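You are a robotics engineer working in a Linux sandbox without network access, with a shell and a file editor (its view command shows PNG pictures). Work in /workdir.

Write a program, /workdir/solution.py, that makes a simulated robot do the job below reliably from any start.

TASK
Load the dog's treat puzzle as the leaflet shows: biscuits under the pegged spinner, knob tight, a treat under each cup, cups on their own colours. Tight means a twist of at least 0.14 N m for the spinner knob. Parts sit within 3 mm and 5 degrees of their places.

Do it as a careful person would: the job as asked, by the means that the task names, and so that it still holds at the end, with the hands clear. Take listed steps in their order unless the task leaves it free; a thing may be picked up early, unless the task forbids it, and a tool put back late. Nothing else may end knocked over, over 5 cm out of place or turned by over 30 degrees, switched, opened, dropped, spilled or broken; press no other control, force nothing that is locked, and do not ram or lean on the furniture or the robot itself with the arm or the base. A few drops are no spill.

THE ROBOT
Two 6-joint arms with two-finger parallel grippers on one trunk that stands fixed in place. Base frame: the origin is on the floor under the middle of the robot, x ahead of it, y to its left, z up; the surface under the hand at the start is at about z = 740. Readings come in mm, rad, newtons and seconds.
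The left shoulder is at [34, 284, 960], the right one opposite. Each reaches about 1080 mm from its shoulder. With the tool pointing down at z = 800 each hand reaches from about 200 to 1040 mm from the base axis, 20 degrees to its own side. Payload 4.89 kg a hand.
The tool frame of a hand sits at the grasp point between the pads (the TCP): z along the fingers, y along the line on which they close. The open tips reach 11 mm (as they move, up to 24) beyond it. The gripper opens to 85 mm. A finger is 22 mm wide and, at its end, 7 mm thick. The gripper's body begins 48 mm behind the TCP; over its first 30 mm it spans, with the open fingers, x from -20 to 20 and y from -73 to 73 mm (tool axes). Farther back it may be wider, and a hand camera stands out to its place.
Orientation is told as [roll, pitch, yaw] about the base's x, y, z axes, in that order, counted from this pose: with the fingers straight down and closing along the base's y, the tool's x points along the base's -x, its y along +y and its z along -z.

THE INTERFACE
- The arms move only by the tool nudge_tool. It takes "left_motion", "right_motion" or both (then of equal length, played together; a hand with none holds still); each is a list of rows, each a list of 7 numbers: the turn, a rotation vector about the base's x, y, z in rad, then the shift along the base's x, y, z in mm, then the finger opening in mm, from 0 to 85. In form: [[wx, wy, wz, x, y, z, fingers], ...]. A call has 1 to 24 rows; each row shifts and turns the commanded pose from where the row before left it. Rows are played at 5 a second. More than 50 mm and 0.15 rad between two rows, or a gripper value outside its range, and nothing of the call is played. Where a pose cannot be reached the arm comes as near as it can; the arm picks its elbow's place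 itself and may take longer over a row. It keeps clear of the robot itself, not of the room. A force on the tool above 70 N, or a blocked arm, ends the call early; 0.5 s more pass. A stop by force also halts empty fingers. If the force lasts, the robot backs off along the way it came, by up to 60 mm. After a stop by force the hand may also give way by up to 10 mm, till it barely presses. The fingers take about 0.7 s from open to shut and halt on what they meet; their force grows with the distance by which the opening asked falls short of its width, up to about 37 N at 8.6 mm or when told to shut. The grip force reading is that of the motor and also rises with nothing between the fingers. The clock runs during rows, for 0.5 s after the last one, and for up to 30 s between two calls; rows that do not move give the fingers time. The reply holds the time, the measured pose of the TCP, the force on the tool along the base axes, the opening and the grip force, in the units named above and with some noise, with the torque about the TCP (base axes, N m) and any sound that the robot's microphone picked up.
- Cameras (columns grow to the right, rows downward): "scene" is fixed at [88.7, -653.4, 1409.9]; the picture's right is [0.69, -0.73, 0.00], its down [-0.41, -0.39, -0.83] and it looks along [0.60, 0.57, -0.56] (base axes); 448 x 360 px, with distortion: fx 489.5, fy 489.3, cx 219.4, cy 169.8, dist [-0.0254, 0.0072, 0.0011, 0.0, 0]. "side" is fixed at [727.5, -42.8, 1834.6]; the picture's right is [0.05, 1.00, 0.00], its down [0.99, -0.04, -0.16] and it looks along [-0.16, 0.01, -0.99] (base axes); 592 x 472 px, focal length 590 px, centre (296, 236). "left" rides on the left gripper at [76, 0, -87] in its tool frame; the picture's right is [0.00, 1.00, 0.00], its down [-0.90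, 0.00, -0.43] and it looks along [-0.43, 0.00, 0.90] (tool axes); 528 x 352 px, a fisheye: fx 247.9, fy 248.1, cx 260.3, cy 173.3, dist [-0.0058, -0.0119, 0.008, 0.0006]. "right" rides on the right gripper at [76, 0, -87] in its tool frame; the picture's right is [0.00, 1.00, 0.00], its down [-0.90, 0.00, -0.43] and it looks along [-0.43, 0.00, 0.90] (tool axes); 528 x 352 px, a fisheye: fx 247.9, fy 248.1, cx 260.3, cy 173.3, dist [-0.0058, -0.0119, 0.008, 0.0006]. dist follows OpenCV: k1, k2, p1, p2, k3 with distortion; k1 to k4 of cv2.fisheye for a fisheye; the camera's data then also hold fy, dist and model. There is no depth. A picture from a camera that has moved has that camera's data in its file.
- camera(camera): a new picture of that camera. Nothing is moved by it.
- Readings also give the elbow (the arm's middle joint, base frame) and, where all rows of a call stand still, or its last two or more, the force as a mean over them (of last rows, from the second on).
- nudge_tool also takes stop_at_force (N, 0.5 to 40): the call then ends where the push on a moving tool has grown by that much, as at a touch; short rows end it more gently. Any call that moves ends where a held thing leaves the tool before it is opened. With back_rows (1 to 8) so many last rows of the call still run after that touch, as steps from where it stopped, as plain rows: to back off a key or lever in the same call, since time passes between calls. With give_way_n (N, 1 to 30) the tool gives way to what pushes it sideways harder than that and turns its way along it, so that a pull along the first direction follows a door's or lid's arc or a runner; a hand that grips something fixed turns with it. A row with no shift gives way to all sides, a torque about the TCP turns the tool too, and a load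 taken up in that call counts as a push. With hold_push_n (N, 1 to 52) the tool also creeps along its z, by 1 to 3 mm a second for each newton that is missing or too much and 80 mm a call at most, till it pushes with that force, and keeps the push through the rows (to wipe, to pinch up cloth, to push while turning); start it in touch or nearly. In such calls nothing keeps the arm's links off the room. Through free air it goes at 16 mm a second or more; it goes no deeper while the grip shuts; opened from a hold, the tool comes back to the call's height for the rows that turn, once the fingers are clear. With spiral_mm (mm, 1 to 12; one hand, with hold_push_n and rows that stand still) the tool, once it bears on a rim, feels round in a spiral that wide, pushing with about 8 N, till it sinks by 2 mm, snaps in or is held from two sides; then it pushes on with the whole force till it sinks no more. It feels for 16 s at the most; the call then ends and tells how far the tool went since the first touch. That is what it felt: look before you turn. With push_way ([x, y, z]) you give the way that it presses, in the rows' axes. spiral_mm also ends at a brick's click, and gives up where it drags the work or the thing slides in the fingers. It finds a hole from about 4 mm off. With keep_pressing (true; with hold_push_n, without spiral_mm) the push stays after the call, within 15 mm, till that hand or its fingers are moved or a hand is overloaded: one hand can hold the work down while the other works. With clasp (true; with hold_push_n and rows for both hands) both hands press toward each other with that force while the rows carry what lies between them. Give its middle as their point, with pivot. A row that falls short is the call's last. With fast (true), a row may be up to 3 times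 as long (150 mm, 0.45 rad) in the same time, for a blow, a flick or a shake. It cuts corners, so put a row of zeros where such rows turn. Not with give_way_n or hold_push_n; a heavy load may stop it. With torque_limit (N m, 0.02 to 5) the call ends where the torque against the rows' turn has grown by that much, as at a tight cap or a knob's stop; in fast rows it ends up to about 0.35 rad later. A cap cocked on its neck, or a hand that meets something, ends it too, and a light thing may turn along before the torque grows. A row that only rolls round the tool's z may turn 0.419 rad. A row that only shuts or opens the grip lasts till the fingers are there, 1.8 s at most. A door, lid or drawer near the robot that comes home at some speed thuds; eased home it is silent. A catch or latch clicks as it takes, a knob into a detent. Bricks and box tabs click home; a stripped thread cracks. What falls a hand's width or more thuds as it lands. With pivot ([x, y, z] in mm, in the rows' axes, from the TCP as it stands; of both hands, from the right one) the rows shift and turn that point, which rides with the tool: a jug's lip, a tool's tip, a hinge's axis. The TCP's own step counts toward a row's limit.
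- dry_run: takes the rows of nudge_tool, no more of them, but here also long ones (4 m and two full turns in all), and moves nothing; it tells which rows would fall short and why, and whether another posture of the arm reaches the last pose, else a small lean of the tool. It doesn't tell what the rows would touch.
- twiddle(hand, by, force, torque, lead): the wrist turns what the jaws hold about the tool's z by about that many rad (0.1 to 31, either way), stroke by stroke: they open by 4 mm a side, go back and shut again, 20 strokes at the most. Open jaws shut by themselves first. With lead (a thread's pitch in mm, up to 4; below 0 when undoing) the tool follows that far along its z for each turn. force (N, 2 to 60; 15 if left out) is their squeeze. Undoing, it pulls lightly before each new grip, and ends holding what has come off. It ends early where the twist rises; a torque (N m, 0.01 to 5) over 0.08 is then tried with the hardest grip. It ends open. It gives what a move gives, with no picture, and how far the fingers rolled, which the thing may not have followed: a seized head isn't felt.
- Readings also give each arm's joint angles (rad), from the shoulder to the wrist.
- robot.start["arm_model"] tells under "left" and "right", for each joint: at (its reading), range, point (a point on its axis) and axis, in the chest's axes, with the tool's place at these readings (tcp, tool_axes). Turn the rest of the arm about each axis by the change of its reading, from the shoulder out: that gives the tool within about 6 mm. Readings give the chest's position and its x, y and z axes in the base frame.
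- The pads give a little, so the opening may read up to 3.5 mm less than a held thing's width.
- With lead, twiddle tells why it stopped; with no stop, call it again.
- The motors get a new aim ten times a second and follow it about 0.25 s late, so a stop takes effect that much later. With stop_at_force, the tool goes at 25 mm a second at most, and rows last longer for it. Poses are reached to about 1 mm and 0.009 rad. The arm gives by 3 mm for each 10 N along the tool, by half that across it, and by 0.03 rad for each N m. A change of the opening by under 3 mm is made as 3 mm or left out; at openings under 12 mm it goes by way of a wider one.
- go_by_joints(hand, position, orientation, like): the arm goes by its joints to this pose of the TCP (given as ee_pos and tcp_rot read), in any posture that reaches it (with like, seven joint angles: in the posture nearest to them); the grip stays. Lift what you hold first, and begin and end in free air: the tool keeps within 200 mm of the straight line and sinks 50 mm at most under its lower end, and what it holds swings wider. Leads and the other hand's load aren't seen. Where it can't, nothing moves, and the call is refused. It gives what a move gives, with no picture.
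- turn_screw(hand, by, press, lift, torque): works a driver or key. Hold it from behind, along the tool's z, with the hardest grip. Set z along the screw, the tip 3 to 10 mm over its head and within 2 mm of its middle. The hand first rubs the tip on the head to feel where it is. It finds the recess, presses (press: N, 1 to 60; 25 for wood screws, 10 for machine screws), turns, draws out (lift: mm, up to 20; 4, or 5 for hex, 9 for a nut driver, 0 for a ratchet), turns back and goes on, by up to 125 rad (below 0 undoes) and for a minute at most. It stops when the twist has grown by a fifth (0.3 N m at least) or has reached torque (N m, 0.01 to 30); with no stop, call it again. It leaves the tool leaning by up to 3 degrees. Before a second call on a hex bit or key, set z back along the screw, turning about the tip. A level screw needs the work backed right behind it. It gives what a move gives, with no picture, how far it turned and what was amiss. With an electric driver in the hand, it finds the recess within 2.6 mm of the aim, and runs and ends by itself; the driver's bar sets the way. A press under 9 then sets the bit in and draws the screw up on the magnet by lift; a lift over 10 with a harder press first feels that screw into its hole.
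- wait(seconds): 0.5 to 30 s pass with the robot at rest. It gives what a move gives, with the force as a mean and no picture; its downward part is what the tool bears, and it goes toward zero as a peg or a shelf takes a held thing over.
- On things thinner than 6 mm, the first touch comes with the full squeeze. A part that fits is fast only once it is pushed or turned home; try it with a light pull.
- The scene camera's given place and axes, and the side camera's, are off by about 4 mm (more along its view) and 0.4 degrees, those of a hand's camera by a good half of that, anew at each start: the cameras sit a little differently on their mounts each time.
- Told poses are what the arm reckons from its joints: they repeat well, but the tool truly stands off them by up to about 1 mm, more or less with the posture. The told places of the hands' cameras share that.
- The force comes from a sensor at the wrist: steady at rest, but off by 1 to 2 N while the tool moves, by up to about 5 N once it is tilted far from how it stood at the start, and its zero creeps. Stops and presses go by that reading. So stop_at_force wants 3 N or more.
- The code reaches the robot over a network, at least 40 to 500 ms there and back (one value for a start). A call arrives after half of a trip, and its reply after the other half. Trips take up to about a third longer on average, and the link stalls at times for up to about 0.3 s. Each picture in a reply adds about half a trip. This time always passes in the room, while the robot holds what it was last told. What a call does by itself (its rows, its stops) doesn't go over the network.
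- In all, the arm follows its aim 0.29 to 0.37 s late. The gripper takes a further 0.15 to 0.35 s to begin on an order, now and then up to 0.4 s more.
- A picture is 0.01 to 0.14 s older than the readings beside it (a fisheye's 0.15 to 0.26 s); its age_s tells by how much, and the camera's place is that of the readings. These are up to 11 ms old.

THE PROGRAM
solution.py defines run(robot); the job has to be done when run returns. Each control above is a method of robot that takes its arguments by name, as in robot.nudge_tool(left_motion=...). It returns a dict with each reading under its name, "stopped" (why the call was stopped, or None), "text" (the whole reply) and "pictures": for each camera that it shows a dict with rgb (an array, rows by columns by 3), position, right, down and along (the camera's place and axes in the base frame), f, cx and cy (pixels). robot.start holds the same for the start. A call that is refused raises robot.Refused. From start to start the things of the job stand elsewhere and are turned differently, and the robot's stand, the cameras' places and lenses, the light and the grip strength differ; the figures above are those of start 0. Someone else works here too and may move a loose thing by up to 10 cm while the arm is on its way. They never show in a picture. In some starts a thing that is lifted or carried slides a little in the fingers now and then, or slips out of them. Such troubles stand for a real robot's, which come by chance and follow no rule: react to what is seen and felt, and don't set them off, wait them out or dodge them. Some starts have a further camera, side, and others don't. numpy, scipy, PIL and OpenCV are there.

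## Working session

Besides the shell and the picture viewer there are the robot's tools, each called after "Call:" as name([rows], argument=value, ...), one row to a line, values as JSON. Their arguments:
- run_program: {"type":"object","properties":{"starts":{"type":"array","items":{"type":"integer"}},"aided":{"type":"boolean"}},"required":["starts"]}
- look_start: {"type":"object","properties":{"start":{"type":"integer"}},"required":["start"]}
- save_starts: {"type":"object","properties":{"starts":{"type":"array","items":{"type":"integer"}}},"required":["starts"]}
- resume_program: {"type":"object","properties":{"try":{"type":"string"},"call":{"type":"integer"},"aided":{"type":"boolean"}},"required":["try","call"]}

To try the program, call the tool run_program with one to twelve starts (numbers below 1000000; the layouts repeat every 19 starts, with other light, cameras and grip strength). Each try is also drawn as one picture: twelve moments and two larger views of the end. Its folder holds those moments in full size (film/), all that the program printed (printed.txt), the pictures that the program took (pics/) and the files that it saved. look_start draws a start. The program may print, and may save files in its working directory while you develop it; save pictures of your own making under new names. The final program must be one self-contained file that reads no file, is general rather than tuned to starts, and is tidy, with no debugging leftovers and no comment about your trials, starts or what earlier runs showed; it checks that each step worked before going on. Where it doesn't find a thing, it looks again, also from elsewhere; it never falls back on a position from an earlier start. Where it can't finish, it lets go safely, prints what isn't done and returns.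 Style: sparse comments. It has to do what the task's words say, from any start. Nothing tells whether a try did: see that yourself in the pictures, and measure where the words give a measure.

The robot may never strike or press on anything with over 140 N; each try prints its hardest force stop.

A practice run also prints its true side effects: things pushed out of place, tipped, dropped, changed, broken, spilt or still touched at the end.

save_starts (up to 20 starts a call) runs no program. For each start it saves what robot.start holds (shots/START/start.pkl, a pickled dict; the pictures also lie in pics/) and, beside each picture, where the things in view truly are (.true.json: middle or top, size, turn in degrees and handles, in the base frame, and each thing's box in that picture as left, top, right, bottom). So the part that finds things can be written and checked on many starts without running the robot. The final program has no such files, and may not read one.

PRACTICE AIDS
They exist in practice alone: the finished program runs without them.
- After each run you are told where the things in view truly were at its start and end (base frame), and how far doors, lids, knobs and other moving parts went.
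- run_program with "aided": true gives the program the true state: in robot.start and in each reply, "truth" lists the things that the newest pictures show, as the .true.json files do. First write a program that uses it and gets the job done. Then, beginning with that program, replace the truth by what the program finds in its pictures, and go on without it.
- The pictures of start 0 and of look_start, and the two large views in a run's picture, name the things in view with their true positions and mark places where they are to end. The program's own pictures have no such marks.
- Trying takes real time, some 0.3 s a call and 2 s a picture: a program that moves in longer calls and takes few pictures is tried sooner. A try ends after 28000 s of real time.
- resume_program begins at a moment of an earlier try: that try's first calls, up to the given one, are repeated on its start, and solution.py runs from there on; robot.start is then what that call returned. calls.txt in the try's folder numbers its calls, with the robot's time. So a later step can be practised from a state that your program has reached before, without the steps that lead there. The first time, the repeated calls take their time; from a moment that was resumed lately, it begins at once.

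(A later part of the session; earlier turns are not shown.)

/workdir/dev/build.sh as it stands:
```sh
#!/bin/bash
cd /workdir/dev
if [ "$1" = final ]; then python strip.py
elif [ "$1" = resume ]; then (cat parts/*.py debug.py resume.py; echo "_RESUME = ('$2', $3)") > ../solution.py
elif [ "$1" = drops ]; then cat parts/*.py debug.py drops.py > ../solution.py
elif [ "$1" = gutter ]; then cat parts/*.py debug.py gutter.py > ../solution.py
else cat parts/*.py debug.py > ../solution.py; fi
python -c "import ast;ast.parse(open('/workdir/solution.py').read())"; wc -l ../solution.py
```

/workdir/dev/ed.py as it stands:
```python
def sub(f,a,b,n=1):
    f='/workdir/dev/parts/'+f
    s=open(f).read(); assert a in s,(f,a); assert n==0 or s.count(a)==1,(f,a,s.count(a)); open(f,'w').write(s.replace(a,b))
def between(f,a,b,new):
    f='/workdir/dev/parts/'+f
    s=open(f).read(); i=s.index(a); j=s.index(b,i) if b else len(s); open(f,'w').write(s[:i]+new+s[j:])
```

```bash
cd /workdir/dev && cat parts/f_plan.py
```

```text
# ---------------------------------------------------------------- planning

# Where the pads can bear: turn of the grip, width, places along the part, lowest and highest point.
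SIDES, LENGTH, FACES = (0, 0, 0), (0, 0, PI / 2), (PI / 2, 0, 0)
FLANKS = {"biscuit": [(LENGTH, 45.7, (-4, 4), -8, 8), (SIDES, 20.3, (16.7,), -8, 8), (SIDES, 20.3, (-16.7,), -8, 8)],
          "spinner": [(SIDES, 36, (-8, -4, 0, 4, 8), -7, 7)],
          "knob": [(SIDES, 29.8, (0,), -4.5, 9.5), (FACES, 22, (0,), -10, 10)],
          "peg": [(SIDES, 16, (0,), 2.7, 22.5), (SIDES, 9, (0,), -23, -3)],
          "treat": [(SIDES, 20, (0,), -6.6, 6.6), (FACES, 17, (0,), -7.5, 7.5)],
          **{colour: [(SIDES, 41.4, (0,), -10, 15)] for colour in CUPS}}
LEANS = [0.0, PI] + [s * a for a in (0.15, 0.3, 0.45, 0.6, 0.8, 1.0, 1.3, 1.57, 2.0, 2.4) for s in (-1, 1)]
TURNS = np.array([spin(k * PI / 12) for k in range(24)])
APPROACH_PLAY, RELEASE_PLAY = 13.0, 8.0
# How far a part may fall when it is let go over its place.
DROPS = {"biscuit": 9.5, "treat": 4.5, **{colour: 1.0 for colour in CUPS}}


class Grips:
    """Tool poses in a part's frame: each row is one grip, repeated around the part's axis."""

    def __init__(self, kind, turn, width, places, low, high):
        flank = lattice(places, [0], np.linspace(low, high, 40))
        turns = TURNS[::12] if kind in BONES else TURNS
        rows = []
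        for lean, across, depth in product(LEANS, (0, -4, 4, -7.5, 7.5), (-4.5, -3, -1.5, 0, 1.5, 3, 5, 7.5)):
            tip = tool_pose(flank.mean(0), 0, lean) @ shift(across, 0, depth)
            x, _, z = apply(inv(tip), flank).T
            held = (abs(x) < 9.5) & (z < 0)
            bite = min(np.ptp(flank[held, 2]), 1.4 * -z[held].min()) if held.any() else 0
            wider = apply(inv(pose(turn=turn) @ tip), SHAPES[kind].points)
            wider = (abs(wider[:, 0]) < 12) & (abs(wider[:, 1]) > width / 2 + 1) & (wider[:, 2] < 1)
            if bite > 4.2 and not wider.any() and (kind != "spinner" or abs(lean) < 0.7):
                cost = 20 / bite + (x[held].mean() / 5) ** 2 + 0.02 * abs(across) + abs(np.mean(places)) / 6
                rows.append((turns @ pose(turn=turn) @ tip @ shift(z=-tip_reach(width)), cost, lean == across == 0))
        self.width = width
        self.poses, self.cost, self.axial = map(np.array, zip(*rows))


@lru_cache(None)
def grips_of(kind):
    return [Grips(kind, *flank) for flank in FLANKS[kind]]


class Move:
    """An arm, its grip on a part, and where the part goes: into a slot or down on the mat."""

    def __init__(self, cost=np.inf, arm=None, width=0.0, grip=None, goal=None, slot=None):
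        self.cost, self.arm, self.width, self.grip, self.goal, self.slot = cost, arm, width, grip, goal, slot


class Planner:
    """Chooses views and grips for one part among everything else on the table."""

    def __init__(self, arms, scene, thing=None, attempt=0):
        self.arms, self.scene, self.thing, self.attempt = arms, scene, thing, attempt
        self.ground = scene.ground(without=thing)
        self.dice = np.random.default_rng(attempt)

    def variety(self, *shape):
        """Random extra costs, so that a repeated attempt goes another way."""
        return min(self.attempt / 2, 2) * self.dice.random(shape)

    def rise(self, poses, points):
        """How far the hand must rise to be clear, by a tight, a fair and a wide margin."""
        parts = np.array_split(poses.astype(np.float32), len(poses) // 500 + 1)
        return np.hstack([self.ground.depth(apply(part, points), (1, 2, 3)) for part in parts])

    def rate(self, poses, width, play, slack):
        """Each arm's cost for tool poses, where the hand may have to stay up to slack mm higher."""
        flat = poses.reshape(-1, 4, 4)
        cost = np.array([arm.strain(flat) for arm in self.arms]) + 4 * flat[:, 2, 1] ** 2
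        able = np.flatnonzero(np.isfinite(cost).any(0))
        if len(able):
            tight, fair, wide = self.rise(flat[able], hand_points(width, width + play))
            rise = np.maximum(tight, min(slack, 0))
            crowding = 1.2 * (fair > rise + 0.5) + 0.3 * (wide > rise + 0.5) + 0.4 * np.maximum(tight, 0)
            cost[:, able] += np.where(tight > slack, np.inf, crowding)
        return cost.reshape(-1, *poses.shape[:-2])

    def best_move(self, take, grips, ends, width, slack, keyed=False):
        """Cheapest pair of a grip (with costs take) and a tool pose in ends that holds it the same way."""
        put = self.rate(ends, width, RELEASE_PLAY, slack)
        total = take + (put if keyed else put.min(2, keepdims=True))
        a, row, k = np.unravel_index(total.argmin(), total.shape)
        end = ends[row, k if keyed else put[a, row].argmin()]
        return Move(total[a, row, k], self.arms[a], width, grips[row, k], end @ inv(grips[row, k]))

    def free_spots(self, arms):
        """Open places on the mat that the arms reach with the fingers down, best first."""
        mat, radius = self.scene.mat, norm(self.thing.shape.points).max()
        room = cv2.distanceTransform(np.uint8(self.ground.maps[0] < mat[2, 3] + 3), cv2.DIST_L2, 5) * Ground.CELL
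        spots = apply(mat, lattice(*(np.linspace(radius + 12 - h, h - radius - 12, int(h / 12)) for h in MAT_HALF), [0]))
        room = room.ravel()[self.ground.index(spots)] - radius
        poses = np.array([tool_pose(spot + 30 * UP, 0) for spot in spots])
        cost = sum(np.minimum(arm.strain(poses), 6) for arm in arms) + norm(spots - self.thing.at) / 250 - np.minimum(room, 65) / 12
        chosen = []
        for k in np.argsort(cost):
            if room[k] > 8 and len(chosen) < 4 and all(norm(spots[k] - other) > 50 for other in chosen):
                chosen.append(spots[k])
        return chosen

    def relay(self, take, grips, width, arms):
        """Best move that sets the part down in the open: upright, or else on its side, not facing away."""
        spots = self.free_spots(arms)
        axis = np.eye(3)[0 if self.thing.kind in BONES else 1]
        for angle in (0, PI / 2, -PI / 2):
            rests = TURNS @ pose(turn=angle * axis)
            rests = shift(z=-apply(rests[0], self.thing.shape.points)[:, 2].min()) @ rests[rests[:, 0, 2] < 0.1]
            moves = [self.best_move(take, grips, shift(*spot) @ rests @ grips[:, :1], width, 2.0) for spot in spots]
            move = min(moves + [Move()], key=lambda m: m.cost)
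            move.cost += 8 * (angle != 0)
            if np.isfinite(move.cost) or self.thing.T[2, 2] > 0.85:
                break
        return move

    def as_it_hangs(self, arm):
        """Where to let go of a part that cannot be turned to lie flat: low over an open place."""
        T = self.thing.T
        for spot in self.free_spots([arm])[:1]:
            T = shift(*(spot - T[:3, 3])) @ T
        return shift(z=self.ground.depth(apply(T @ inv(arm.hold), arm.bulk()))[0] + 1) @ T

    def plan(self, slot):
        """The best way to bring the part to its slot, or else to a place where it is easier to take."""
        thing, options = self.thing, []
        for T in [thing.T] + [thing.T @ OVER] * int(thing.kind in REVERSIBLE and thing.T[2, 2] < 0.85):
            thing.T = T
            options.append((self.cheapest(slot), T))
        move, thing.T = min(options, key=lambda option: option[0].cost)
        return move if np.isfinite(move.cost) else None

    def cheapest(self, slot):
        kind, seat = slot.kind, self.scene.seat(slot)
        nearest = max(self.arms, key=lambda arm: arm.posture(tool_pose(seat[:3, 3], 0))[0])
        direct, options = [Move()], []
        for grips in grips_of(kind):
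            take = self.rate(self.thing.T @ grips.poses, grips.width, APPROACH_PLAY, -1.2) + grips.cost[:, None]
            take += self.variety(len(take), 1, take.shape[2]) + self.variety(take.shape[1], 1) / 2
            able = np.isfinite(take).any((0, 2))
            if able.any():
                options.append((take[:, able], grips.poses[able], grips.width))
            able &= grips.axial | (kind != "knob")
            if able.any():
                poses = grips.poses[able]
                direct.append(self.best_move(take[:, able], poses, seat @ poses, grips.width, DROPS.get(kind, -0.5), kind in CUPS))
        best = min(direct, key=lambda m: m.cost)
        best.slot = slot
        detour = {"peg": 15.0, "biscuit": 7.0}.get(kind, 5.0)
        for take, poses, width in options:
            if take.min() + detour < best.cost:
                move = self.relay(take, poses, width, [self.arms[take.min((1, 2)).argmin()], nearest])
                move.cost += detour
                best = min(best, move, key=lambda m: m.cost)
        return best

    def pinch(self, seat):
        """An arm and a tool pose over the part's place, closing along the line on which the part lies off."""
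        grips, way = grips_of(self.thing.kind)[0], unit((self.thing.at - seat[:3, 3]) * [1, 1, 0])
        height = self.scene.floor(seat[None, :3, 3])[0] - self.thing.shape.points[:, 2].min()
        poses = raised(seat, height + 1) @ grips.poses
        cost = self.rate(poses, grips.width, APPROACH_PLAY, -0.8) + grips.cost[:, None] - 15 * (poses[..., :3, 1] @ way) ** 2
        cost += np.reshape([arm.parked for arm in self.arms], (-1, 1, 1))
        a, row, k = np.unravel_index(cost.argmin(), cost.shape)
        if not np.isfinite(cost.min()):
            raise Trouble(f"no way to get at the {self.thing.kind}")
        return self.arms[a], poses[row, k], grips.width

    def way_out(self):
        """A short shift that brings the part into more open ground."""
        ways = circle(30, 0, n=16)
        points = apply(self.thing.T, self.thing.shape.skin)
        height = [self.ground.depth(points + share * ways[:, None], (3,))[0] for share in (0.5, 1, 1.5)]
        cost = np.mean(height, 0) + norm(self.thing.at + ways - self.scene.mat[:3, 3]) / 20 + 5 * self.variety(16)
        return shift(*ways[cost.argmin()])

    def gutter_run(self):
        """For a part in the gap before the leaflet: cost, arm and the way of shut fingers that push it out at an end."""
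        leaflet, end = self.scene.leaflet, self.scene.leaflet_half + 45
        x, y, _ = apply(inv(leaflet) @ self.thing.T, self.thing.shape.points).T
        options = [(np.inf, None, None)]
        if abs(x).min() < end - 15 and y.max() > -30:
            for way, across, lean in product((-1, 1), (-12, -16, -22), (0, 0.3)):
                start = (way * x).min() - 16
                tips = apply(leaflet, lattice(way * np.linspace(start, end, 30), [across], [MAT_THICKNESS + 2 + 11 * lean]))
                poses = np.array([tool_pose(tip, heading(leaflet) + PI / 2, lean) for tip in tips]) @ shift(z=-tip_reach(0))
                extra = (end - start) / 50 + abs(across - y.mean()) / 4 + 5 * lean + 4 * self.variety()
                options += zip(self.rate(poses, 0, 0, -0.5).max(1) + extra, self.arms, [poses] * 2)
        return min(options, key=lambda option: option[0])

    def viewpoints(self, point, arms):
        """An arm and two tool poses from which it sees the point well."""
        options = []
        for arm, yaw in product(arms, (0, -0.7, 0.7, -1.4, 1.4, -2.1, 2.1)):
            extra = self.variety() + 0.5 * arm.parked
            for lean, ahead in product((0, 0.15, 0.3, 0.45, 0.6), (0, 0.25)):
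                pair = np.array([arm.view_pose(point, yaw, lean, 195 + 40 * lean, ahead, side) for side in (-0.42, 0.42)])
                lift = np.maximum(self.headroom(pair, hand_points(OPEN, OPEN)), 0)
                pair[:, 2, 3] += lift
                rays = unit(apply(pair, [LENS]) - point)
                hidden = self.ground.depth(point + rays * np.arange(10, 120, 4)[:, None], (1,))[0] > 0
                cost = arm.strain(pair).mean() + 3 * hidden.sum() + 6 * (1 - rays[..., 2]).mean() + lift.mean() / 25
                options.append((cost + extra, arm, pair))
        cost, arm, pair = min(options, key=lambda option: option[0])
        if not np.isfinite(cost):
            raise Trouble("that place is out of reach")
        return arm, pair

    def sighting_poses(self, arm, above):
        """A pose to either side of a hovering one, from which the camera sees past the held part."""
        across = unit(above[:3, 1] * [1, 1, 0])
        back = np.cross(across, UP)
        options = []
        for side in (-1, 1):
            poses = np.array([shift(*(x * back + side * y * across)) @ above for x, y in ((45, 60), (20, 65), (0, 70), (-25, 70))])
            poses[:, 2, 3] += np.maximum(self.headroom(poses, arm.bulk()), 0)
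            cost = arm.strain(poses) + 0.3 * np.arange(4) + norm(apply(poses, [LENS])[:, 0, :2] - self.scene.base[:2, 3]) / 120
            options.append((cost.min(), poses[cost.argmin()]))
        return [T for cost, T in sorted(options, key=lambda option: option[0]) if np.isfinite(cost)] or [above]

    def headroom(self, poses, points):
        """How far poses must rise for the points to pass over everything, even a part not yet seen."""
        points = apply(poses, points)
        return np.maximum(self.ground.depth(points, (3,))[0] + 10, self.scene.table + 66 - points[..., 2].min(-1))
```

```bash
cd /workdir/dev && sed -n 1,300p parts/g_job.py
```

```text
# ---------------------------------------------------------------- the job

THREAD_PITCH, THREAD_LENGTH, TIGHTENING = 1.25, 7.5, 0.25
# Height over its place from which a part is let down.
ENTRY = {"biscuit": 22, "spinner": 31, "knob": 17, "peg": 32, "treat": 15, **{colour: 23 for colour in CUPS}}
# How far the fingers close under the width of food, from the first try to the last.
SQUEEZES = {"biscuit": (0.6, 0.9, 1.3, 1.8, 2.4, 3.0), "treat": (0.8, 1.0, 1.4, 1.9, 2.4, 3.0)}
ATTEMPTS = 9


class Job:
    def __init__(self, robot):
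        self.robot, self.reading = robot, robot.start
        self.arms = [Arm(self, name) for name in HANDS]
        self.scene = Scene()
        self.attempt = 0
        self.knob_tight = False

    def call(self, name, **arguments):
        try:
            self.reading = getattr(self.robot, name)(**arguments)
        except self.robot.Refused as refusal:
            raise Trouble(f"refused: {refusal}")
        note("   call", name, self.reading["stopped"]) if self.reading["stopped"] and "as much as" not in self.reading["stopped"] else 0
        return self.reading["stopped"]

    def planner(self, thing=None):
        return Planner(self.arms, self.scene, thing, self.attempt)

    # -------- getting about

    def travel(self, arm, *targets):
        """Goes to the first target over the top of everything, then straight through the others."""
        for other in self.arms:
            if other is not arm and not other.parked:
                self.park(other)
        self.fly(arm, *targets)

    def fly(self, arm, target, *more):
        arm.parked = False
        z = 1000.0
        if self.scene.holder:
            path = np.array([arm.T] + arm.between(arm.T, target, 12))
            z = (path[:, 2, 3] + self.planner().headroom(path, arm.bulk())).max()
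        ends = [arm.within_reach(raised(T, z)) for T in (arm.T, target)]
        arm.go(*[end for end, T in zip(ends, (arm.T, target)) if z > T[2, 3] + 1], target, *more)

    def park(self, arm):
        self.fly(arm, tool_pose((480, arm.side * 500, 1000), 0))
        arm.parked = True

    # -------- looking

    def survey(self, sweep=0):
        """Pictures of the whole table; each sweep takes them from other places."""
        views = []
        for arm in self.arms:
            for x, y in ([(620, 230), (740, 230), (850, 230)], [(560, 420), (820, 420), (800, 60), (560, 60)])[sweep % 2]:
                self.travel(arm, arm.within_reach(tool_pose((x, arm.side * y, 1040), -0.5 * arm.side * (sweep // 2))))
                views.append(arm.look())
        return views

    def close_up(self, point, thing=None):
        arm, pair = self.planner(thing).viewpoints(point, [arm for arm in self.arms if not arm.held])
        arm.opening = OPEN
        views = []
        for T in sorted(pair, key=lambda T: norm(T[:3, 3] - arm.T[:3, 3])):
            self.travel(arm, T)
            views.append(arm.look())
        return views

    def calibrate(self, arm):
        """Feels the height of the base, then corrects the camera's mount on views of it."""
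        scene = self.scene
        spots = [tool_pose(at + tip_reach(0) * UP, 0) for at in apply(scene.base, lattice([-120, -40, 50], [-60, 60], [0]))]
        crowding = self.planner().rise(np.array(spots), hand_points(0, 0))[2]
        spot = spots[np.argmin(arm.strain(np.array(spots)) + crowding)]
        arm.opening = 0.0
        self.travel(arm, shift(z=14) @ spot)
        if arm.feel(shift(z=-12) @ spot, step=2) < 1:
            raise Trouble("the base is not where it was seen")
        top = arm.T[2, 3] - tip_reach(0) + 0.2
        arm.go(shift(z=40) @ spot)
        arm.opening = OPEN
        views = []
        for yaw, lean, distance, ahead in ((0, 0.45, 230, 0.2), (1.3, 0.3, 200, 0.2), (0, -0.15, 215, 0.45), (-1.3, 0.3, 200, 0.2)):
            T = arm.within_reach(arm.view_pose(scene.base[:3, 3], yaw, lean, distance, ahead))
            self.travel(arm, shift(z=max(self.planner().headroom(T[None], hand_points(OPEN, OPEN))[0], 0)) @ T)
            views.append(arm.look())
        base, score = fit(scene.base_shape, raised(scene.base, top), views, FLAT, (10, 6, 3, 2, 1.5, 1.5), calibrate=True)
        note("calibrated", arm.name, top, score, base[:3, 3], arm.camera.mount[:3], 1000 * arm.camera.mount[3:])
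        if score < 0.5:
            raise Trouble("the base does not look as expected")
        scene.base = base
        return views

    def prepare(self):
        scene = self.scene
        for sweep in range(3):
            try:
                views = self.survey(sweep)
                scene.find_fixtures(views)
                scene.refine_fixtures(views, scene.base[2, 3])
                near = [view for arm in reversed(self.arms) for view in self.calibrate(arm)]
                scene.refine_fixtures(views + near, scene.base[2, 3])
                scene.lay_out_slots(near)
                return scene.update(views)
            except MISHAPS as trouble:
                print("Looking again:", trouble)
                scene.holder = None
        raise Hopeless("the puzzle base was not found")

    def relocate_base(self):
        scene = self.scene
        scene.move_base(raised(scene.find_base(self.survey(self.attempt % 4)), scene.base[2, 3]))
        raise Trouble("the base was not where it had been")

    def locate(self, slot, skip):
        """Finds a loose part for the slot and takes a close look at it."""
        scene, seat, sweep = self.scene, self.scene.seat(slot)[:3, 3], 0
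        for _ in range(10):
            spoken_for = [thing for other in scene.slots if other is not slot for thing in scene.lying_in(other)]
            known = [thing for thing in scene.things if thing.kind == slot.kind and thing not in spoken_for]
            known.sort(key=lambda thing: (thing.score < 0.55, norm(thing.at - seat)))
            if not known:
                if sweep == 4:
                    raise Hopeless(f"no {slot.kind} was found")
                scene.update(self.survey(sweep))
                sweep += 1
                continue
            wanted = known[0 if norm(known[0].at - seat) < 40 else skip % len(known)]
            scene.update(self.close_up(wanted.at, wanted), wanted)
            for thing in scene.things:
                if thing.kind == slot.kind and thing not in known and norm(thing.at - wanted.at) < 30 and thing.score > 0.5:
                    scene.settle(thing)
                    return thing
        raise Trouble(f"no clear view of the {slot.kind}")

    # -------- handling

    def reach_for(self, thing, move):
        """Takes a last look at a part from above it and puts the open fingers around it."""
        arm, back = move.arm, retreat(thing.T @ move.grip)
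        arm.opening = move.width + APPROACH_PLAY
        self.travel(arm, shift(*50 * back) @ thing.T @ move.grip)
        T, score = fit(thing.shape, thing.T, [arm.look()], (5, 5, 0.02, 2e-4, 2e-4, 0.1), (8, 5, 3, 2, 1.5))
        note("pregrasp", thing.kind, score, T[:3, 3] - thing.at, np.degrees(rotvec(T @ inv(thing.T))[2]))
        if score < 0.4 or norm(T[:3, 3] - thing.at) > 6:
            raise Trouble(f"the {thing.kind} has moved")
        if thing.kind not in BONES and thing.T[2, 2] > 0.99:
            T = shift(*T[:3, 3] - thing.at) @ thing.T
        thing.T = T
        target = T @ move.grip
        arm.go(shift(*25 * back) @ target)
        if arm.feel(target, 4, 2) > 2:
            raise Trouble(f"the fingers met something beside the {thing.kind}")
        arm.trim(target)

    def pick(self, thing, move):
        """Takes a part up; food is gripped as lightly as will lift it."""
        arm, soft = move.arm, thing.kind in SOFT
        for squeeze in SQUEEZES.get(thing.kind, (5.0,)):
            self.reach_for(thing, move)
            there = arm.grip(move.width, squeeze)
            note("grip", thing.kind, squeeze, arm.read("grip_width"), (inv(thing.T @ move.grip) @ arm.T)[:3, 3], arm.read("grasp_force"))
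            if not there or not soft and arm.read("grasp_force") < 8:
                raise Trouble(f"the {thing.kind} is not between the fingers")
            self.scene.things.remove(thing)
            # Closing the fingers centres the part between them.
            arm.held, arm.hold = thing, inv(arm.T) @ thing.T
            arm.hold[1, 3] = inv(move.grip)[1, 3]
            self.lift(arm)
            if not soft or self.came_along(arm):
                return
            arm.held = None
            self.scene.things.append(thing)
        raise Trouble(f"the {thing.kind} stays behind")

    def came_along(self, arm):
        thing, view = arm.held, arm.look()
        left, taken = (fit(thing.shape, T, [view], (1, 1, 1, 0.02, 0.02, 0.02), (4, 2, 1.5))[1] for T in (thing.T, arm.T @ arm.hold))
        note("along", thing.kind, left, taken, arm.read("grasp_force"))
        return left < max(taken, 0.4)

    def lift(self, arm):
        kind = arm.held.kind
        if arm.feel(shift(*22 * retreat(arm.T)) @ arm.T, 10) > 10:
            if norm(arm.read("contact_force")) > 6:
                self.release(arm)
            raise Trouble(f"the {kind} did not come up")

    def holds(self, arm, view):
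        """Corrects where the part sits between the fingers; a part that is gone is taken to lie below."""
        thing, tool = arm.held, arm.T
        start = tool @ arm.hold
        slack = (2, 0.5, 0.3, 0.005, 0.005, 0.005) if thing.level else (2, 0.5, 0.6, 0.01, 0.04, 0.01)
        T, score = fit(thing.shape, start, [view], slack, (6, 4, 2, 1.5), tool[:3, :3])
        note("hold", thing.kind, score, (inv(tool) @ T)[:3, 3] - arm.hold[:3, 3], np.degrees(rotvec(inv(tool) @ T @ inv(arm.hold))), arm.read("grasp_force"))
        starts = [shift(*dz * tool[:3, 2]) @ start for dz in (0, 6)]
        slid, better = max((fit(thing.shape, S, [view], (3, 0.5, 6, 0.01, 0.2, 0.03), COARSE, tool[:3, :3]) for S in starts), key=lambda pair: pair[1])
        note("wide", thing.kind, better, (inv(tool) @ slid)[:3, 3] - arm.hold[:3, 3], np.degrees(rotvec(inv(tool) @ slid @ inv(arm.hold))))
        in_sight = score > 0.45 or better > 0.45 and norm(slid[:3, 3] - start[:3, 3]) < 14
        if arm.read("grasp_force") < 6 and not (thing.kind in SOFT and in_sight):
            thing.T = shift(z=self.scene.ground().depth(apply(start, thing.shape.skin))[0]) @ start
            self.scene.things.append(thing)
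            arm.held = None
            return False
        if better > score + 0.15:
            T, thing.level = slid, False
        if thing.kind in CUPS:
            turned, paw = read_paw(T, [view])
            note("paw", paw, np.degrees(heading(inv(T) @ turned)))
            T = turned if paw > 0.75 else T
        arm.hold = inv(tool) @ T
        view.blind |= view.stencil([apply(T, solid) for solid in thing.shape.solids], 3)
        return True

    def release(self, arm):
        """Opens the fingers a little and draws them up clear of the part."""
        thing, arm.held = arm.held, None
        if thing:
            thing.T = arm.T @ arm.hold
            self.scene.things.append(thing)
        arm.fingers(arm.read("grip_width") + RELEASE_PLAY)
        arm.go(arm.within_reach(shift(*35 * retreat(arm.T)) @ arm.T), step=12)

    def set_down(self, arm, goal):
        kind = arm.held.kind
        self.travel(arm, shift(z=25) @ goal @ inv(arm.hold))
        if not self.holds(arm, arm.look()):
            raise Trouble(f"the {kind} slipped out")
        arm.go(shift(z=12) @ goal @ inv(arm.hold))
        arm.feel(shift(z=0.3 if kind in SOFT else -8) @ goal @ inv(arm.hold), 3.5, 1.5)
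        self.release(arm)

    def way_in(self, slot, local):
        """The part's poses on its way into the slot: above it first, seated last."""
        scene = self.scene
        seat = scene.base @ local
        if slot.kind != "peg":
            return [shift(z=ENTRY[slot.kind]) @ seat, seat]
        # The peg enters the spinner's hole wherever that is, and swings it over the hole in the base.
        post = scene.base @ shift(POST)
        turn = wrap(heading(inv(post) @ scene.slot_of("spinner").thing.T), PI)
        swing = [post @ spin(a) @ inv(post) @ seat for a in np.linspace(turn, 0, int(abs(turn) / 0.15) + 2)]
        return [shift(z=ENTRY["peg"]) @ swing[0]] + [shift(z=17) @ T for T in swing] + [seat]

    def take_aim(self, arm, slot, local):
        """Looks at the held part and at its place; where that has shifted, from the other side too."""
        scene, hold, views = self.scene, arm.hold, []
        expected = scene.seat(slot)[:3, 3]
        for T in self.planner().sighting_poses(arm, self.way_in(slot, local)[0] @ inv(hold)):
            self.travel(arm, T)
            views.append(arm.look())
            if not self.holds(arm, views[-1]):
                raise Trouble(f"the {slot.kind} slipped out")
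            found = scene.refit_base(views)
            if found and norm((scene.seat(slot)[:3, 3] - expected)[:2]) < 1.2:
                break
        if not found:
            self.relocate_base()
        slide = inv(hold) @ arm.hold
        if self.attempt < 4 and (norm(slide[:3, 3]) > 4 or slide[2, 2] < np.cos(0.1)):
            raise Trouble(f"the {slot.kind} has slid in the fingers")
        if slot.kind == "peg":
            self.follow_spinner(views)

    def insert(self, arm, move):
        slot, kind = move.slot, move.slot.kind
        local = inv(self.scene.base) @ move.goal
        for attempt in range(3):
            self.take_aim(arm, slot, local)
            above, *way, seat = [T @ inv(arm.hold) for T in self.way_in(slot, local)]
            rise = max(self.planner().rise(seat[None], hand_points(move.width, move.width + RELEASE_PLAY))[0, 0], 0)
            if rise > DROPS.get(kind, 0) + 2:
                raise Trouble(f"the {kind} sits too high in the fingers")
            self.travel(arm, above)
            arm.trim(above)
            if all(self.ease_in(arm, T, kind, attempt > 0) for T in way):
                short = THREAD_LENGTH if kind == "knob" else rise + 0.5 * (kind in SOFT)
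                if self.ease_in(arm, shift(z=short) @ seat, kind, attempt > 0, 0 if kind in SOFT or rise > 0 else 2.5):
                    return self.tighten(arm) if kind == "knob" else self.release(arm)
            arm.go(raised(arm.T, above[2, 3]), step=8)
        raise Trouble(f"the {kind} does not go into its place")

    def ease_in(self, arm, target, kind, search, beyond=0.0):
        """Lowers the held part to a pose by feel; with search, it feels around for a hole that it missed."""
        snug = kind in ("spinner", "knob", "peg")
        arm.feel(shift(z=-beyond) @ target, 7 if snug else 4, 2)
        if arm.T[2, 3] > target[2, 3] + 2 and snug and search:
            arm.play(arm.pause(3), hold_push_n=10, spiral_mm=4, push_way=[0, 0, -1])
            arm.feel(shift(z=-beyond) @ raised(arm.T, target[2, 3]), 7, 2)
        note("ease", kind, arm.T[:3, 3] - target[:3, 3], arm.read("contact_force"), arm.read("grasp_force"))
        if kind not in SOFT and arm.read("grasp_force") < 6:
            raise Trouble(f"the {kind} slipped out")
        return arm.T[2, 3] < target[2, 3] + 2

    def tighten(self, arm):
        """Screws the knob down; one that binds early or never takes is taken off again."""
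        tight, grip = False, arm.opening
```

```bash
cd /workdir/dev && sed -n 300,700p parts/g_job.py; cat debug.py; cat t53.py
```

```text
        tight, grip = False, arm.opening
        # The thread has to catch under a light push before the fingers first let go.
        rolled = float(np.clip(arm.posture(arm.T)[2] + 2.7, 0, 2))
        arm.play(arm.pause(3) + arm.rows([arm.T @ spin(rolled)], 2) + arm.pause(), hold_push_n=4, push_way=[0, 0, -1])
        note("started", arm.T[:3, 3], rolled, arm.read("contact_force"))
        knob, arm.held = arm.held, None
        for _ in range(5):
            stopped = self.call("twiddle", hand=arm.name, by=20, force=15, torque=TIGHTENING, lead=THREAD_PITCH)
            note("twiddle", arm.T[:3, 3], self.reading["fingers rolled"], self.reading["strokes"], arm.read("grip_width"))
            rolled += abs(self.reading["fingers rolled"])
            tight = "torque asked for" in (stopped or "")
            if tight or rolled > 55 or arm.read("grip_width") < 10:
                break
        self.knob_tight = tight and rolled * THREAD_PITCH / (2 * PI) > THREAD_LENGTH - 2.5
        if self.knob_tight:
            arm.opening = float(arm.read("grip_width"))
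            return arm.go(shift(z=45) @ arm.T)
        for _ in range(5):
            if self.call("twiddle", hand=arm.name, by=-20, force=15, torque=2 * TIGHTENING, lead=-THREAD_PITCH):
                break
        arm.fingers(grip)
        arm.held = knob
        self.lift(arm)
        raise Trouble("the knob did not run down its thread")

    def drag(self, thing, motion, turns):
        """Slides a part along under the shut fingertips; far out, under their edge."""
        top = (*thing.at[:2], apply(thing.T, thing.shape.points)[:, 2].max())
        poses = np.array([tool_pose(top, heading(thing.T) + turn, lean) @ shift(-11 * (lean > 0), 0, -tip_reach(0))
                          for turn in turns for lean in (0, 0.3, 0.55)])
        cost = self.planner(thing).rate(np.array([poses, motion @ poses]), 0, 0, 4).sum(1) + 40 * (1 + poses[:, 2, 2])
        a, k = np.unravel_index((cost + [[arm.parked] for arm in self.arms]).argmin(), cost.shape)
        if not np.isfinite(cost.min()):
            raise Trouble(f"no way to get at the {thing.kind}")
        arm = self.arms[a]
        arm.opening = 0.0
        self.travel(arm, shift(z=12) @ poses[k])
        arm.feel(shift(z=2.5) @ poses[k], 4, 2)
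        arm.feel(shift(z=-3) @ poses[k], 3, 0.4)
        note("drag touch", arm.T[2, 3] - poses[k][2, 3], arm.read("contact_force"))
        end = raised(motion @ arm.T, arm.T[2, 3])
        rows = arm.rows([end], max(norm(end[:3, 3] - arm.T[:3, 3]) / 16, 0.6))
        arm.play(arm.pause(3) + rows + arm.pause(2), hold_push_n=3, push_way=[0, 0, -1])
        arm.go(shift(z=15) @ arm.T, step=4)

    def dislodge(self, thing):
        """Shifts a part that cannot be gripped where it lies."""
        cost, arm, poses = self.planner(thing).gutter_run()
        note("dislodge", thing.kind, thing.at, cost)
        if not np.isfinite(cost):
            return self.drag(thing, self.planner(thing).way_out(), np.arange(8) * PI / 4)
        arm.opening = 0.0
        self.travel(arm, shift(z=40) @ poses[0])
        if arm.feel(poses[0]) > 3:
            raise Trouble(f"the fingers met something beside the {thing.kind}")
        arm.feel(poses[-1], 6, 5)
        note("pushed", poses[0][:3, 3], poses[-1][:3, 3], arm.T[:3, 3], arm.read("contact_force"))
        thing.T = shift(*(arm.T - poses[0])[:3, 3]) @ thing.T
        arm.go(shift(z=40) @ arm.T, step=10)

    def centre(self, thing, seat):
        """Closes the fingers gently around a treat's place, which pushes the treat to the middle."""
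        arm, target, width = self.planner(thing).pinch(seat)
        arm.opening = width + APPROACH_PLAY
        self.travel(arm, shift(*20 * retreat(target)) @ target)
        if arm.feel(target, 4, 2) > 2:
            raise Trouble(f"the fingers met something beside the {thing.kind}")
        arm.trim(target)
        arm.grip(width, SQUEEZES[thing.kind][0])
        note("centre", target[:3, 3] - seat[:3, 3], target[:3, 2], arm.T[:3, 3] - target[:3, 3], arm.read("grip_width"), arm.read("grasp_force"))
        self.release(arm)

    # -------- checking

    def seated(self, slot, views):
        """The part's pose if the views show it in its slot, else None."""
        seat, shape = self.scene.seat(slot), FITTED[slot.kind]
        ground = self.scene.ground(without=slot.thing)
        turns = np.arange(-5, 5) * PI / 10 if slot.kind == "spinner" else [0.0]
        slack = (3, 3, 3, 0.03, 0.03, 0.3)
        T, score = max((fit(shape, seat @ spin(a), views, slack, (8, 5, 3, 2, 1.5), ground=ground) for a in turns), key=lambda pair: pair[1])
        off = inv(seat) @ T
        note("seated", slot.kind, score, off[:3, 3], np.degrees(rotvec(off)))
        if score < 0.45 or abs(off[2, 3]) > 2.8 or off[2, 2] < np.cos(0.1) or norm(off[:2, 3]) > 5:
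            return None
        return fit(shape, seat @ pose((*off[:2, 3], 0), (0, 0, heading(off))), views, FLAT, (2, 1.5), ground=ground)[0]

    def follow_spinner(self, views):
        slot = self.scene.slot_of("spinner")
        T = self.seated(slot, views)
        if T is not None:
            slot.thing.T = T

    def inspect(self, slot):
        """Looks whether the slot holds its part, and centres food that lies off."""
        scene, kind = self.scene, slot.kind
        for nudges in range(5):
            scene.things = [thing for thing in scene.things if thing not in scene.lying_in(slot)]
            views = self.close_up(scene.seat(slot)[:3, 3] + 12 * UP)
            if not scene.refit_base(views, Thing(kind, scene.seat(slot)).solids()):
                self.relocate_base()
            T = self.seated(slot, views)
            if T is None or kind == "knob" and not self.knob_tight:
                break
            T, paw = read_paw(T, views) if kind in CUPS else (T, 0.0)
            off = inv(scene.seat(slot)) @ T
            aside, turned = norm(off[:2, 3]), abs(np.degrees(heading(off)))
            note("off", kind, off[:2, 3], np.degrees(heading(off)), paw)
            leeway = min(1 + 0.1 * nudges + 0.25 * self.attempt, 1.45)
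            if kind == "biscuit" and self.attempt < 4 and (aside > 1.8 * leeway or turned > 3 * leeway):
                self.drag(Thing(kind, T), scene.seat(slot) @ inv(T), (0, PI))
                continue
            if kind == "treat" and self.attempt < 4 and aside > 1.5 * leeway:
                self.centre(Thing(kind, T), scene.seat(slot))
                continue
            if self.attempt > 3 or aside < 2.65 and (paw < 0.75 or turned < 4):
                slot.thing = Thing(kind, T)
            break
        if kind in ("knob", "peg"):
            self.follow_spinner(views)
        scene.update(views)
        return slot.thing is not None

    # -------- the steps

    def recover(self):
        """Puts down what is held, if anything, and draws the hands clear."""
        for arm in self.arms:
            if arm.held and self.holds(arm, arm.look()):
                thing = arm.held
                thing.T = arm.T @ arm.hold
                take = np.where([other is arm for other in self.arms], 0, np.inf)[:, None, None]
                move = self.planner(thing).relay(take, inv(arm.hold)[None, None], float(arm.read("grip_width")), [arm])
                self.set_down(arm, move.goal if move.arm and np.isfinite(move.cost) else self.planner(thing).as_it_hangs(arm))
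            elif arm.T[2, 3] < self.scene.table + 100:
                self.release(arm)

    def bring(self, slot):
        skip = self.attempt // 3
        for _ in range(5):
            thing = self.locate(slot, skip)
            move, skip = self.planner(thing).plan(slot), 0
            if move is None:
                if apply(thing.T, thing.shape.points)[:, 2].max() < self.scene.floor(thing.at[None])[0] + 1:
                    raise Trouble(f"no way to grip the {thing.kind}")
                self.dislodge(thing)
                continue
            note("move", thing.kind, move.arm.name, move.cost, "direct" if move.slot else "relay", move.width, thing.level, move.grip[:3, 3], move.grip[:3, 2])
            self.pick(thing, move)
            if move.slot:
                return self.insert(move.arm, move)
            self.set_down(move.arm, move.goal)

    def fill(self, slot, first=0):
        for self.attempt in range(first, ATTEMPTS):
            try:
                if self.attempt or self.scene.lying_in(slot):
                    self.recover()
                    if self.inspect(slot):
                        return
                self.bring(slot)
                if self.inspect(slot):
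                    return
            except MISHAPS as trouble:
                print("Trying again:", trouble)
        raise Hopeless(f"the {slot.kind} could not be put in its place")

    def review(self):
        """A last look at the parts that still show; returns the slots that seem amiss."""
        scene, amiss = self.scene, []
        self.attempt = 0
        for kinds, at in ((CUPS, (*COLLARS[1], 20)), (("knob", "peg"), (PEG_HOLE, 0, 20))):
            views = self.close_up(apply(scene.base, [at])[0])
            scene.refit_base(views)
            amiss += [slot for slot in scene.slots if slot.kind in kinds and self.seated(slot, views) is None]
        return amiss

    def work(self):
        self.prepare()
        for slot in self.scene.slots:
            self.fill(slot)
        for slot in self.review():
            slot.thing = None
            self.fill(slot, 1)

    def withdraw(self):
        for self.attempt in range(3):
            try:
                self.recover()
                for arm in self.arms:
                    if not arm.parked:
                        self.park(arm)
                return
            except MISHAPS as trouble:
                print("Could not withdraw:", trouble)


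def run(robot):
    job = Job(robot)
    try:
        job.work()
        print("The puzzle is loaded.")
    except (Hopeless, *MISHAPS) as trouble:
        missing = [slot.kind for slot in job.scene.slots if not slot.thing] if job.scene.slots else ["everything"]
        print(f"Stopped: {trouble}. Not done: {', '.join(missing) or 'the last check'}.")
    finally:
        job.withdraw()


# ================= development overlay (not part of the final program)
import time as _time, pickle as _pickle, traceback as _traceback
np.set_printoptions(suppress=True, precision=2, linewidth=200)
_run = run
_out = open('notes.txt', 'w')
_print = print
def print(*a, **k):
    if a and a[0] == "Trying again:" and not isinstance(a[1], Trouble): _print("BUG", _traceback.format_exc())
    if a and isinstance(a[0], str) and a[0].split(' ')[0] in ('Stopped:', 'The', 'Could'): _print(*a)
    _print(*a, file=_out, flush=True)
class _Spy:
    def __init__(s, robot):
        s.r, s.start, s.Refused, s.log, s.last, s.npic = robot, robot.start, robot.Refused, [], {}, 0
    def __getattr__(s, name):
        def f(**kw):
            t0 = _time.time(); o = getattr(s.r, name)(**kw)
            rec = {k: v for k, v in o.items() if k not in ('pictures',)}
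            rec['pictures'] = {c: dict(p, rgb=cv2.imencode('.webp', p['rgb'], [cv2.IMWRITE_WEBP_QUALITY, 101])[1]) for c, p in o.get('pictures', {}).items()}
            rec['real'] = (t0, _time.time(), _time.process_time())
            s.log.append((name, kw, rec))
            if name == 'camera':
                s.npic += 1
                ch = []
                for t in o.get('truth', []):
                    if 'centre' not in t or 'leaflet' in t['name']: continue
                    key = (t['name'], tuple(t['centre']), t['yaw'], t['tilt'])
                    if key not in s.last:
                        s.last[key] = 1; ch.append(f"{t['name'].split()[0] if 'cup' in t['name'] else t['name'].split()[-1]} {[int(c) for c in t['centre']]} y{t['yaw']:.0f} t{t['tilt']}")
                print(f'  [pic {s.npic} call {len(s.log)} {kw["camera"]}]', '; '.join(ch))
            return o
        return f
def run(robot):
    spy = _Spy(robot)
    try: _run(spy)
    except Exception: print('Stopped: CRASH', _traceback.format_exc())
    st = {k: v for k, v in robot.start.items() if k != 'pictures'}
    _pickle.dump((st, spy.log), open('log.pkl', 'wb'))
    _print('calls', len(spy.log), 'pics', spy.npic)
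from t51 import *
cases=pickle.load(open('rests.pkl','rb'))
keep=(sc.base,sc.mat,sc.leaflet,sc.holder.T)
for dx,dy in ((0,-60),(50,-100),(50,20)):
    M=shift(dx,dy); sc.base,sc.mat,sc.leaflet,sc.holder.T=[M@T for T in keep]
    for sl in sc.slots[:2]: sl.thing=Thing(sl.kind,sc.seat(sl))
    o=[]
    for kind,T in cases[::3]:
        t=Thing(kind,M@T); sc.things=[t]; c,a,P=job.planner(t).gutter_run()
        o.append(f"{kind[0]}{t.at[1]:.0f}:"+(f"{a.name[0]}{P[-1][1,3]:.0f},{apply(inv(sc.mat),[(P[0]@shift(z=tip_reach(0)))[:3,3]])[0,1]:.0f},{P[0][0,2]:.1f}" if a else 'NONE'))
    print(dx,dy,' '.join(o))
```

```bash
cd /workdir/dev && cat > /tmp/e.py <<'EOF'
from ed import *
sub('f_plan.py', "product((-1, 1), (-12, -16, -22), (0, 0.3)):", "product((-1, 1), (-12, -16, -22), (0, 0.3, 0.55)):")
EOF
PYTHONPATH=. python /tmp/e.py; ./build.sh gutter; cat t51.py | head -30; time python t53.py
```

```text
1698 ../solution.py
"""Parts resting in or over the gutter: is there a grip?"""
from t50 import *
from scipy.optimize import minimize
job,sc,Ts=scene()
sc.slots+=[Slot('treat',shift(98,0,8.5)),Slot('red',shift(98,55,18)),Slot('biscuit',shift(16,0,-10)@spin(PI/2))]
sc.leaflet=sc.mat@shift(0,LEAFLET_FOOT-5,-8)
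def dense(sh):
    P=[]
    for s in sh.solids:
        if len(s)%48==0:
            R=s.reshape(-1,48,3); P+=[np.linspace(a,b,8).reshape(-1,3) for a,b in zip(R,R[1:])]
        else: P.append(s)
    return np.vstack(P)
def height(P):
    Q=apply(inv(sc.mat),P); y=Q[:,1]
    return sc.mat[2,3]+np.maximum(np.clip((145-y)*8,-8,0),(y-LEAFLET_FOOT)*2.2-8)
def rest(kind,R,y,rng):
    P=dense(SHAPES[kind]); com=np.array([0,0,6.7*(kind=='peg')])
    def mk(v):
        T=sc.mat@shift(rng_x,v[0])@pose(turn=(v[1]/15,v[2]/15,0))@R; W=apply(T,P); return shift(z=(height(W)-W[:,2]).max())@T
    f=lambda v:apply(mk(v),[com])[0,2]+0.12*abs(v[0]-y)
    return mk(minimize(f,[y,0,0],method='Nelder-Mead',options=dict(initial_simplex=np.array([y,0,0])+np.vstack([np.zeros(3),np.eye(3)]),maxfev=300)).x)
if __name__=='__main__':
  import os
  if not os.path.exists('rests.pkl'):
    rng=np.random.default_rng(0); cases=[]
    for kind in ('treat','knob','peg','red','biscuit'):
        for i in range(16):
            rng_x=rng.uniform(-150,150); base=np.eye(4) if (i%4==0 and kind!='peg' or kind=='biscuit' and i%4!=1) else pose(turn=(PI/2,0,0))
            cases.append((kind,rest(kind,spin(rng.uniform(0,2*PI))@base,rng.uniform(148,165),rng)))
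0 -60 t9:r-210,148,0.3 t-80:r-210,154,0.3 t110:l310,154,0.3 t-94:r-210,158,0.3 t54:l310,158,0.3 t-67:r-210,158,0.3 k99:l310,158,0.3 k26:l310,158,0.3 k68:l310,158,0.3 k51:l310,158,0.3 k-78:r-210,158,0.3 p-46:r-210,154,0.3 p188:l310,158,0.3 p180:l310,158,0.3 p-66:r-210,158,0.3 p76:l310,158,0.3 r78:l310,154,0.3 r4:l310,148,0.3 r54:l310,154,0.3 r-98:r-210,158,0.3 r-58:r-210,154,0.3 r27:l310,154,0.3 b-93:r-210,154,0.3 b179:l310,158,0.3 b-62:r-210,158,0.3 b10:l310,154,0.3 b172:l310,148,0.3
50 -100 t-31:NONE t-120:r-250,154,0.3 t70:NONE t-134:r-250,158,0.3 t14:NONE t-107:r-250,158,0.5 k59:NONE k-14:NONE k28:NONE k11:NONE k-118:r-250,158,0.5 p-86:r-250,154,0.5 p148:l270,158,0.3 p140:l270,158,0.3 p-106:r-250,154,0.5 p36:NONE r38:NONE r-36:NONE r14:NONE r-138:r-250,158,0.3 r-98:r-250,154,0.5 r-13:NONE b-133:r-250,154,0.3 b139:l270,158,0.3 b-102:r-250,158,0.5 b-30:NONE b132:l270,148,0.3
50 20 t89:l390,148,0.3 t-0:r-130,154,0.5 t190:l390,154,0.3 t-14:r-130,158,0.5 t134:l390,158,0.3 t13:r-130,148,0.5 k179:l390,158,0.3 k106:l390,154,0.3 k148:l390,158,0.3 k131:l390,158,0.3 k2:r-130,148,0.5 p34:NONE p268:l390,158,0.3 p260:l390,158,0.3 p14:NONE p156:l390,158,0.3 r158:l390,154,0.3 r84:NONE r134:l390,154,0.3 r-18:r-130,154,0.5 r22:NONE r107:l390,148,0.3 b-13:r-130,154,0.5 b259:l390,158,0.3 b18:NONE b90:NONE b252:l390,154,0.3
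real	0m5.314s
user	0m5.380s
sys	0m0.091s
```

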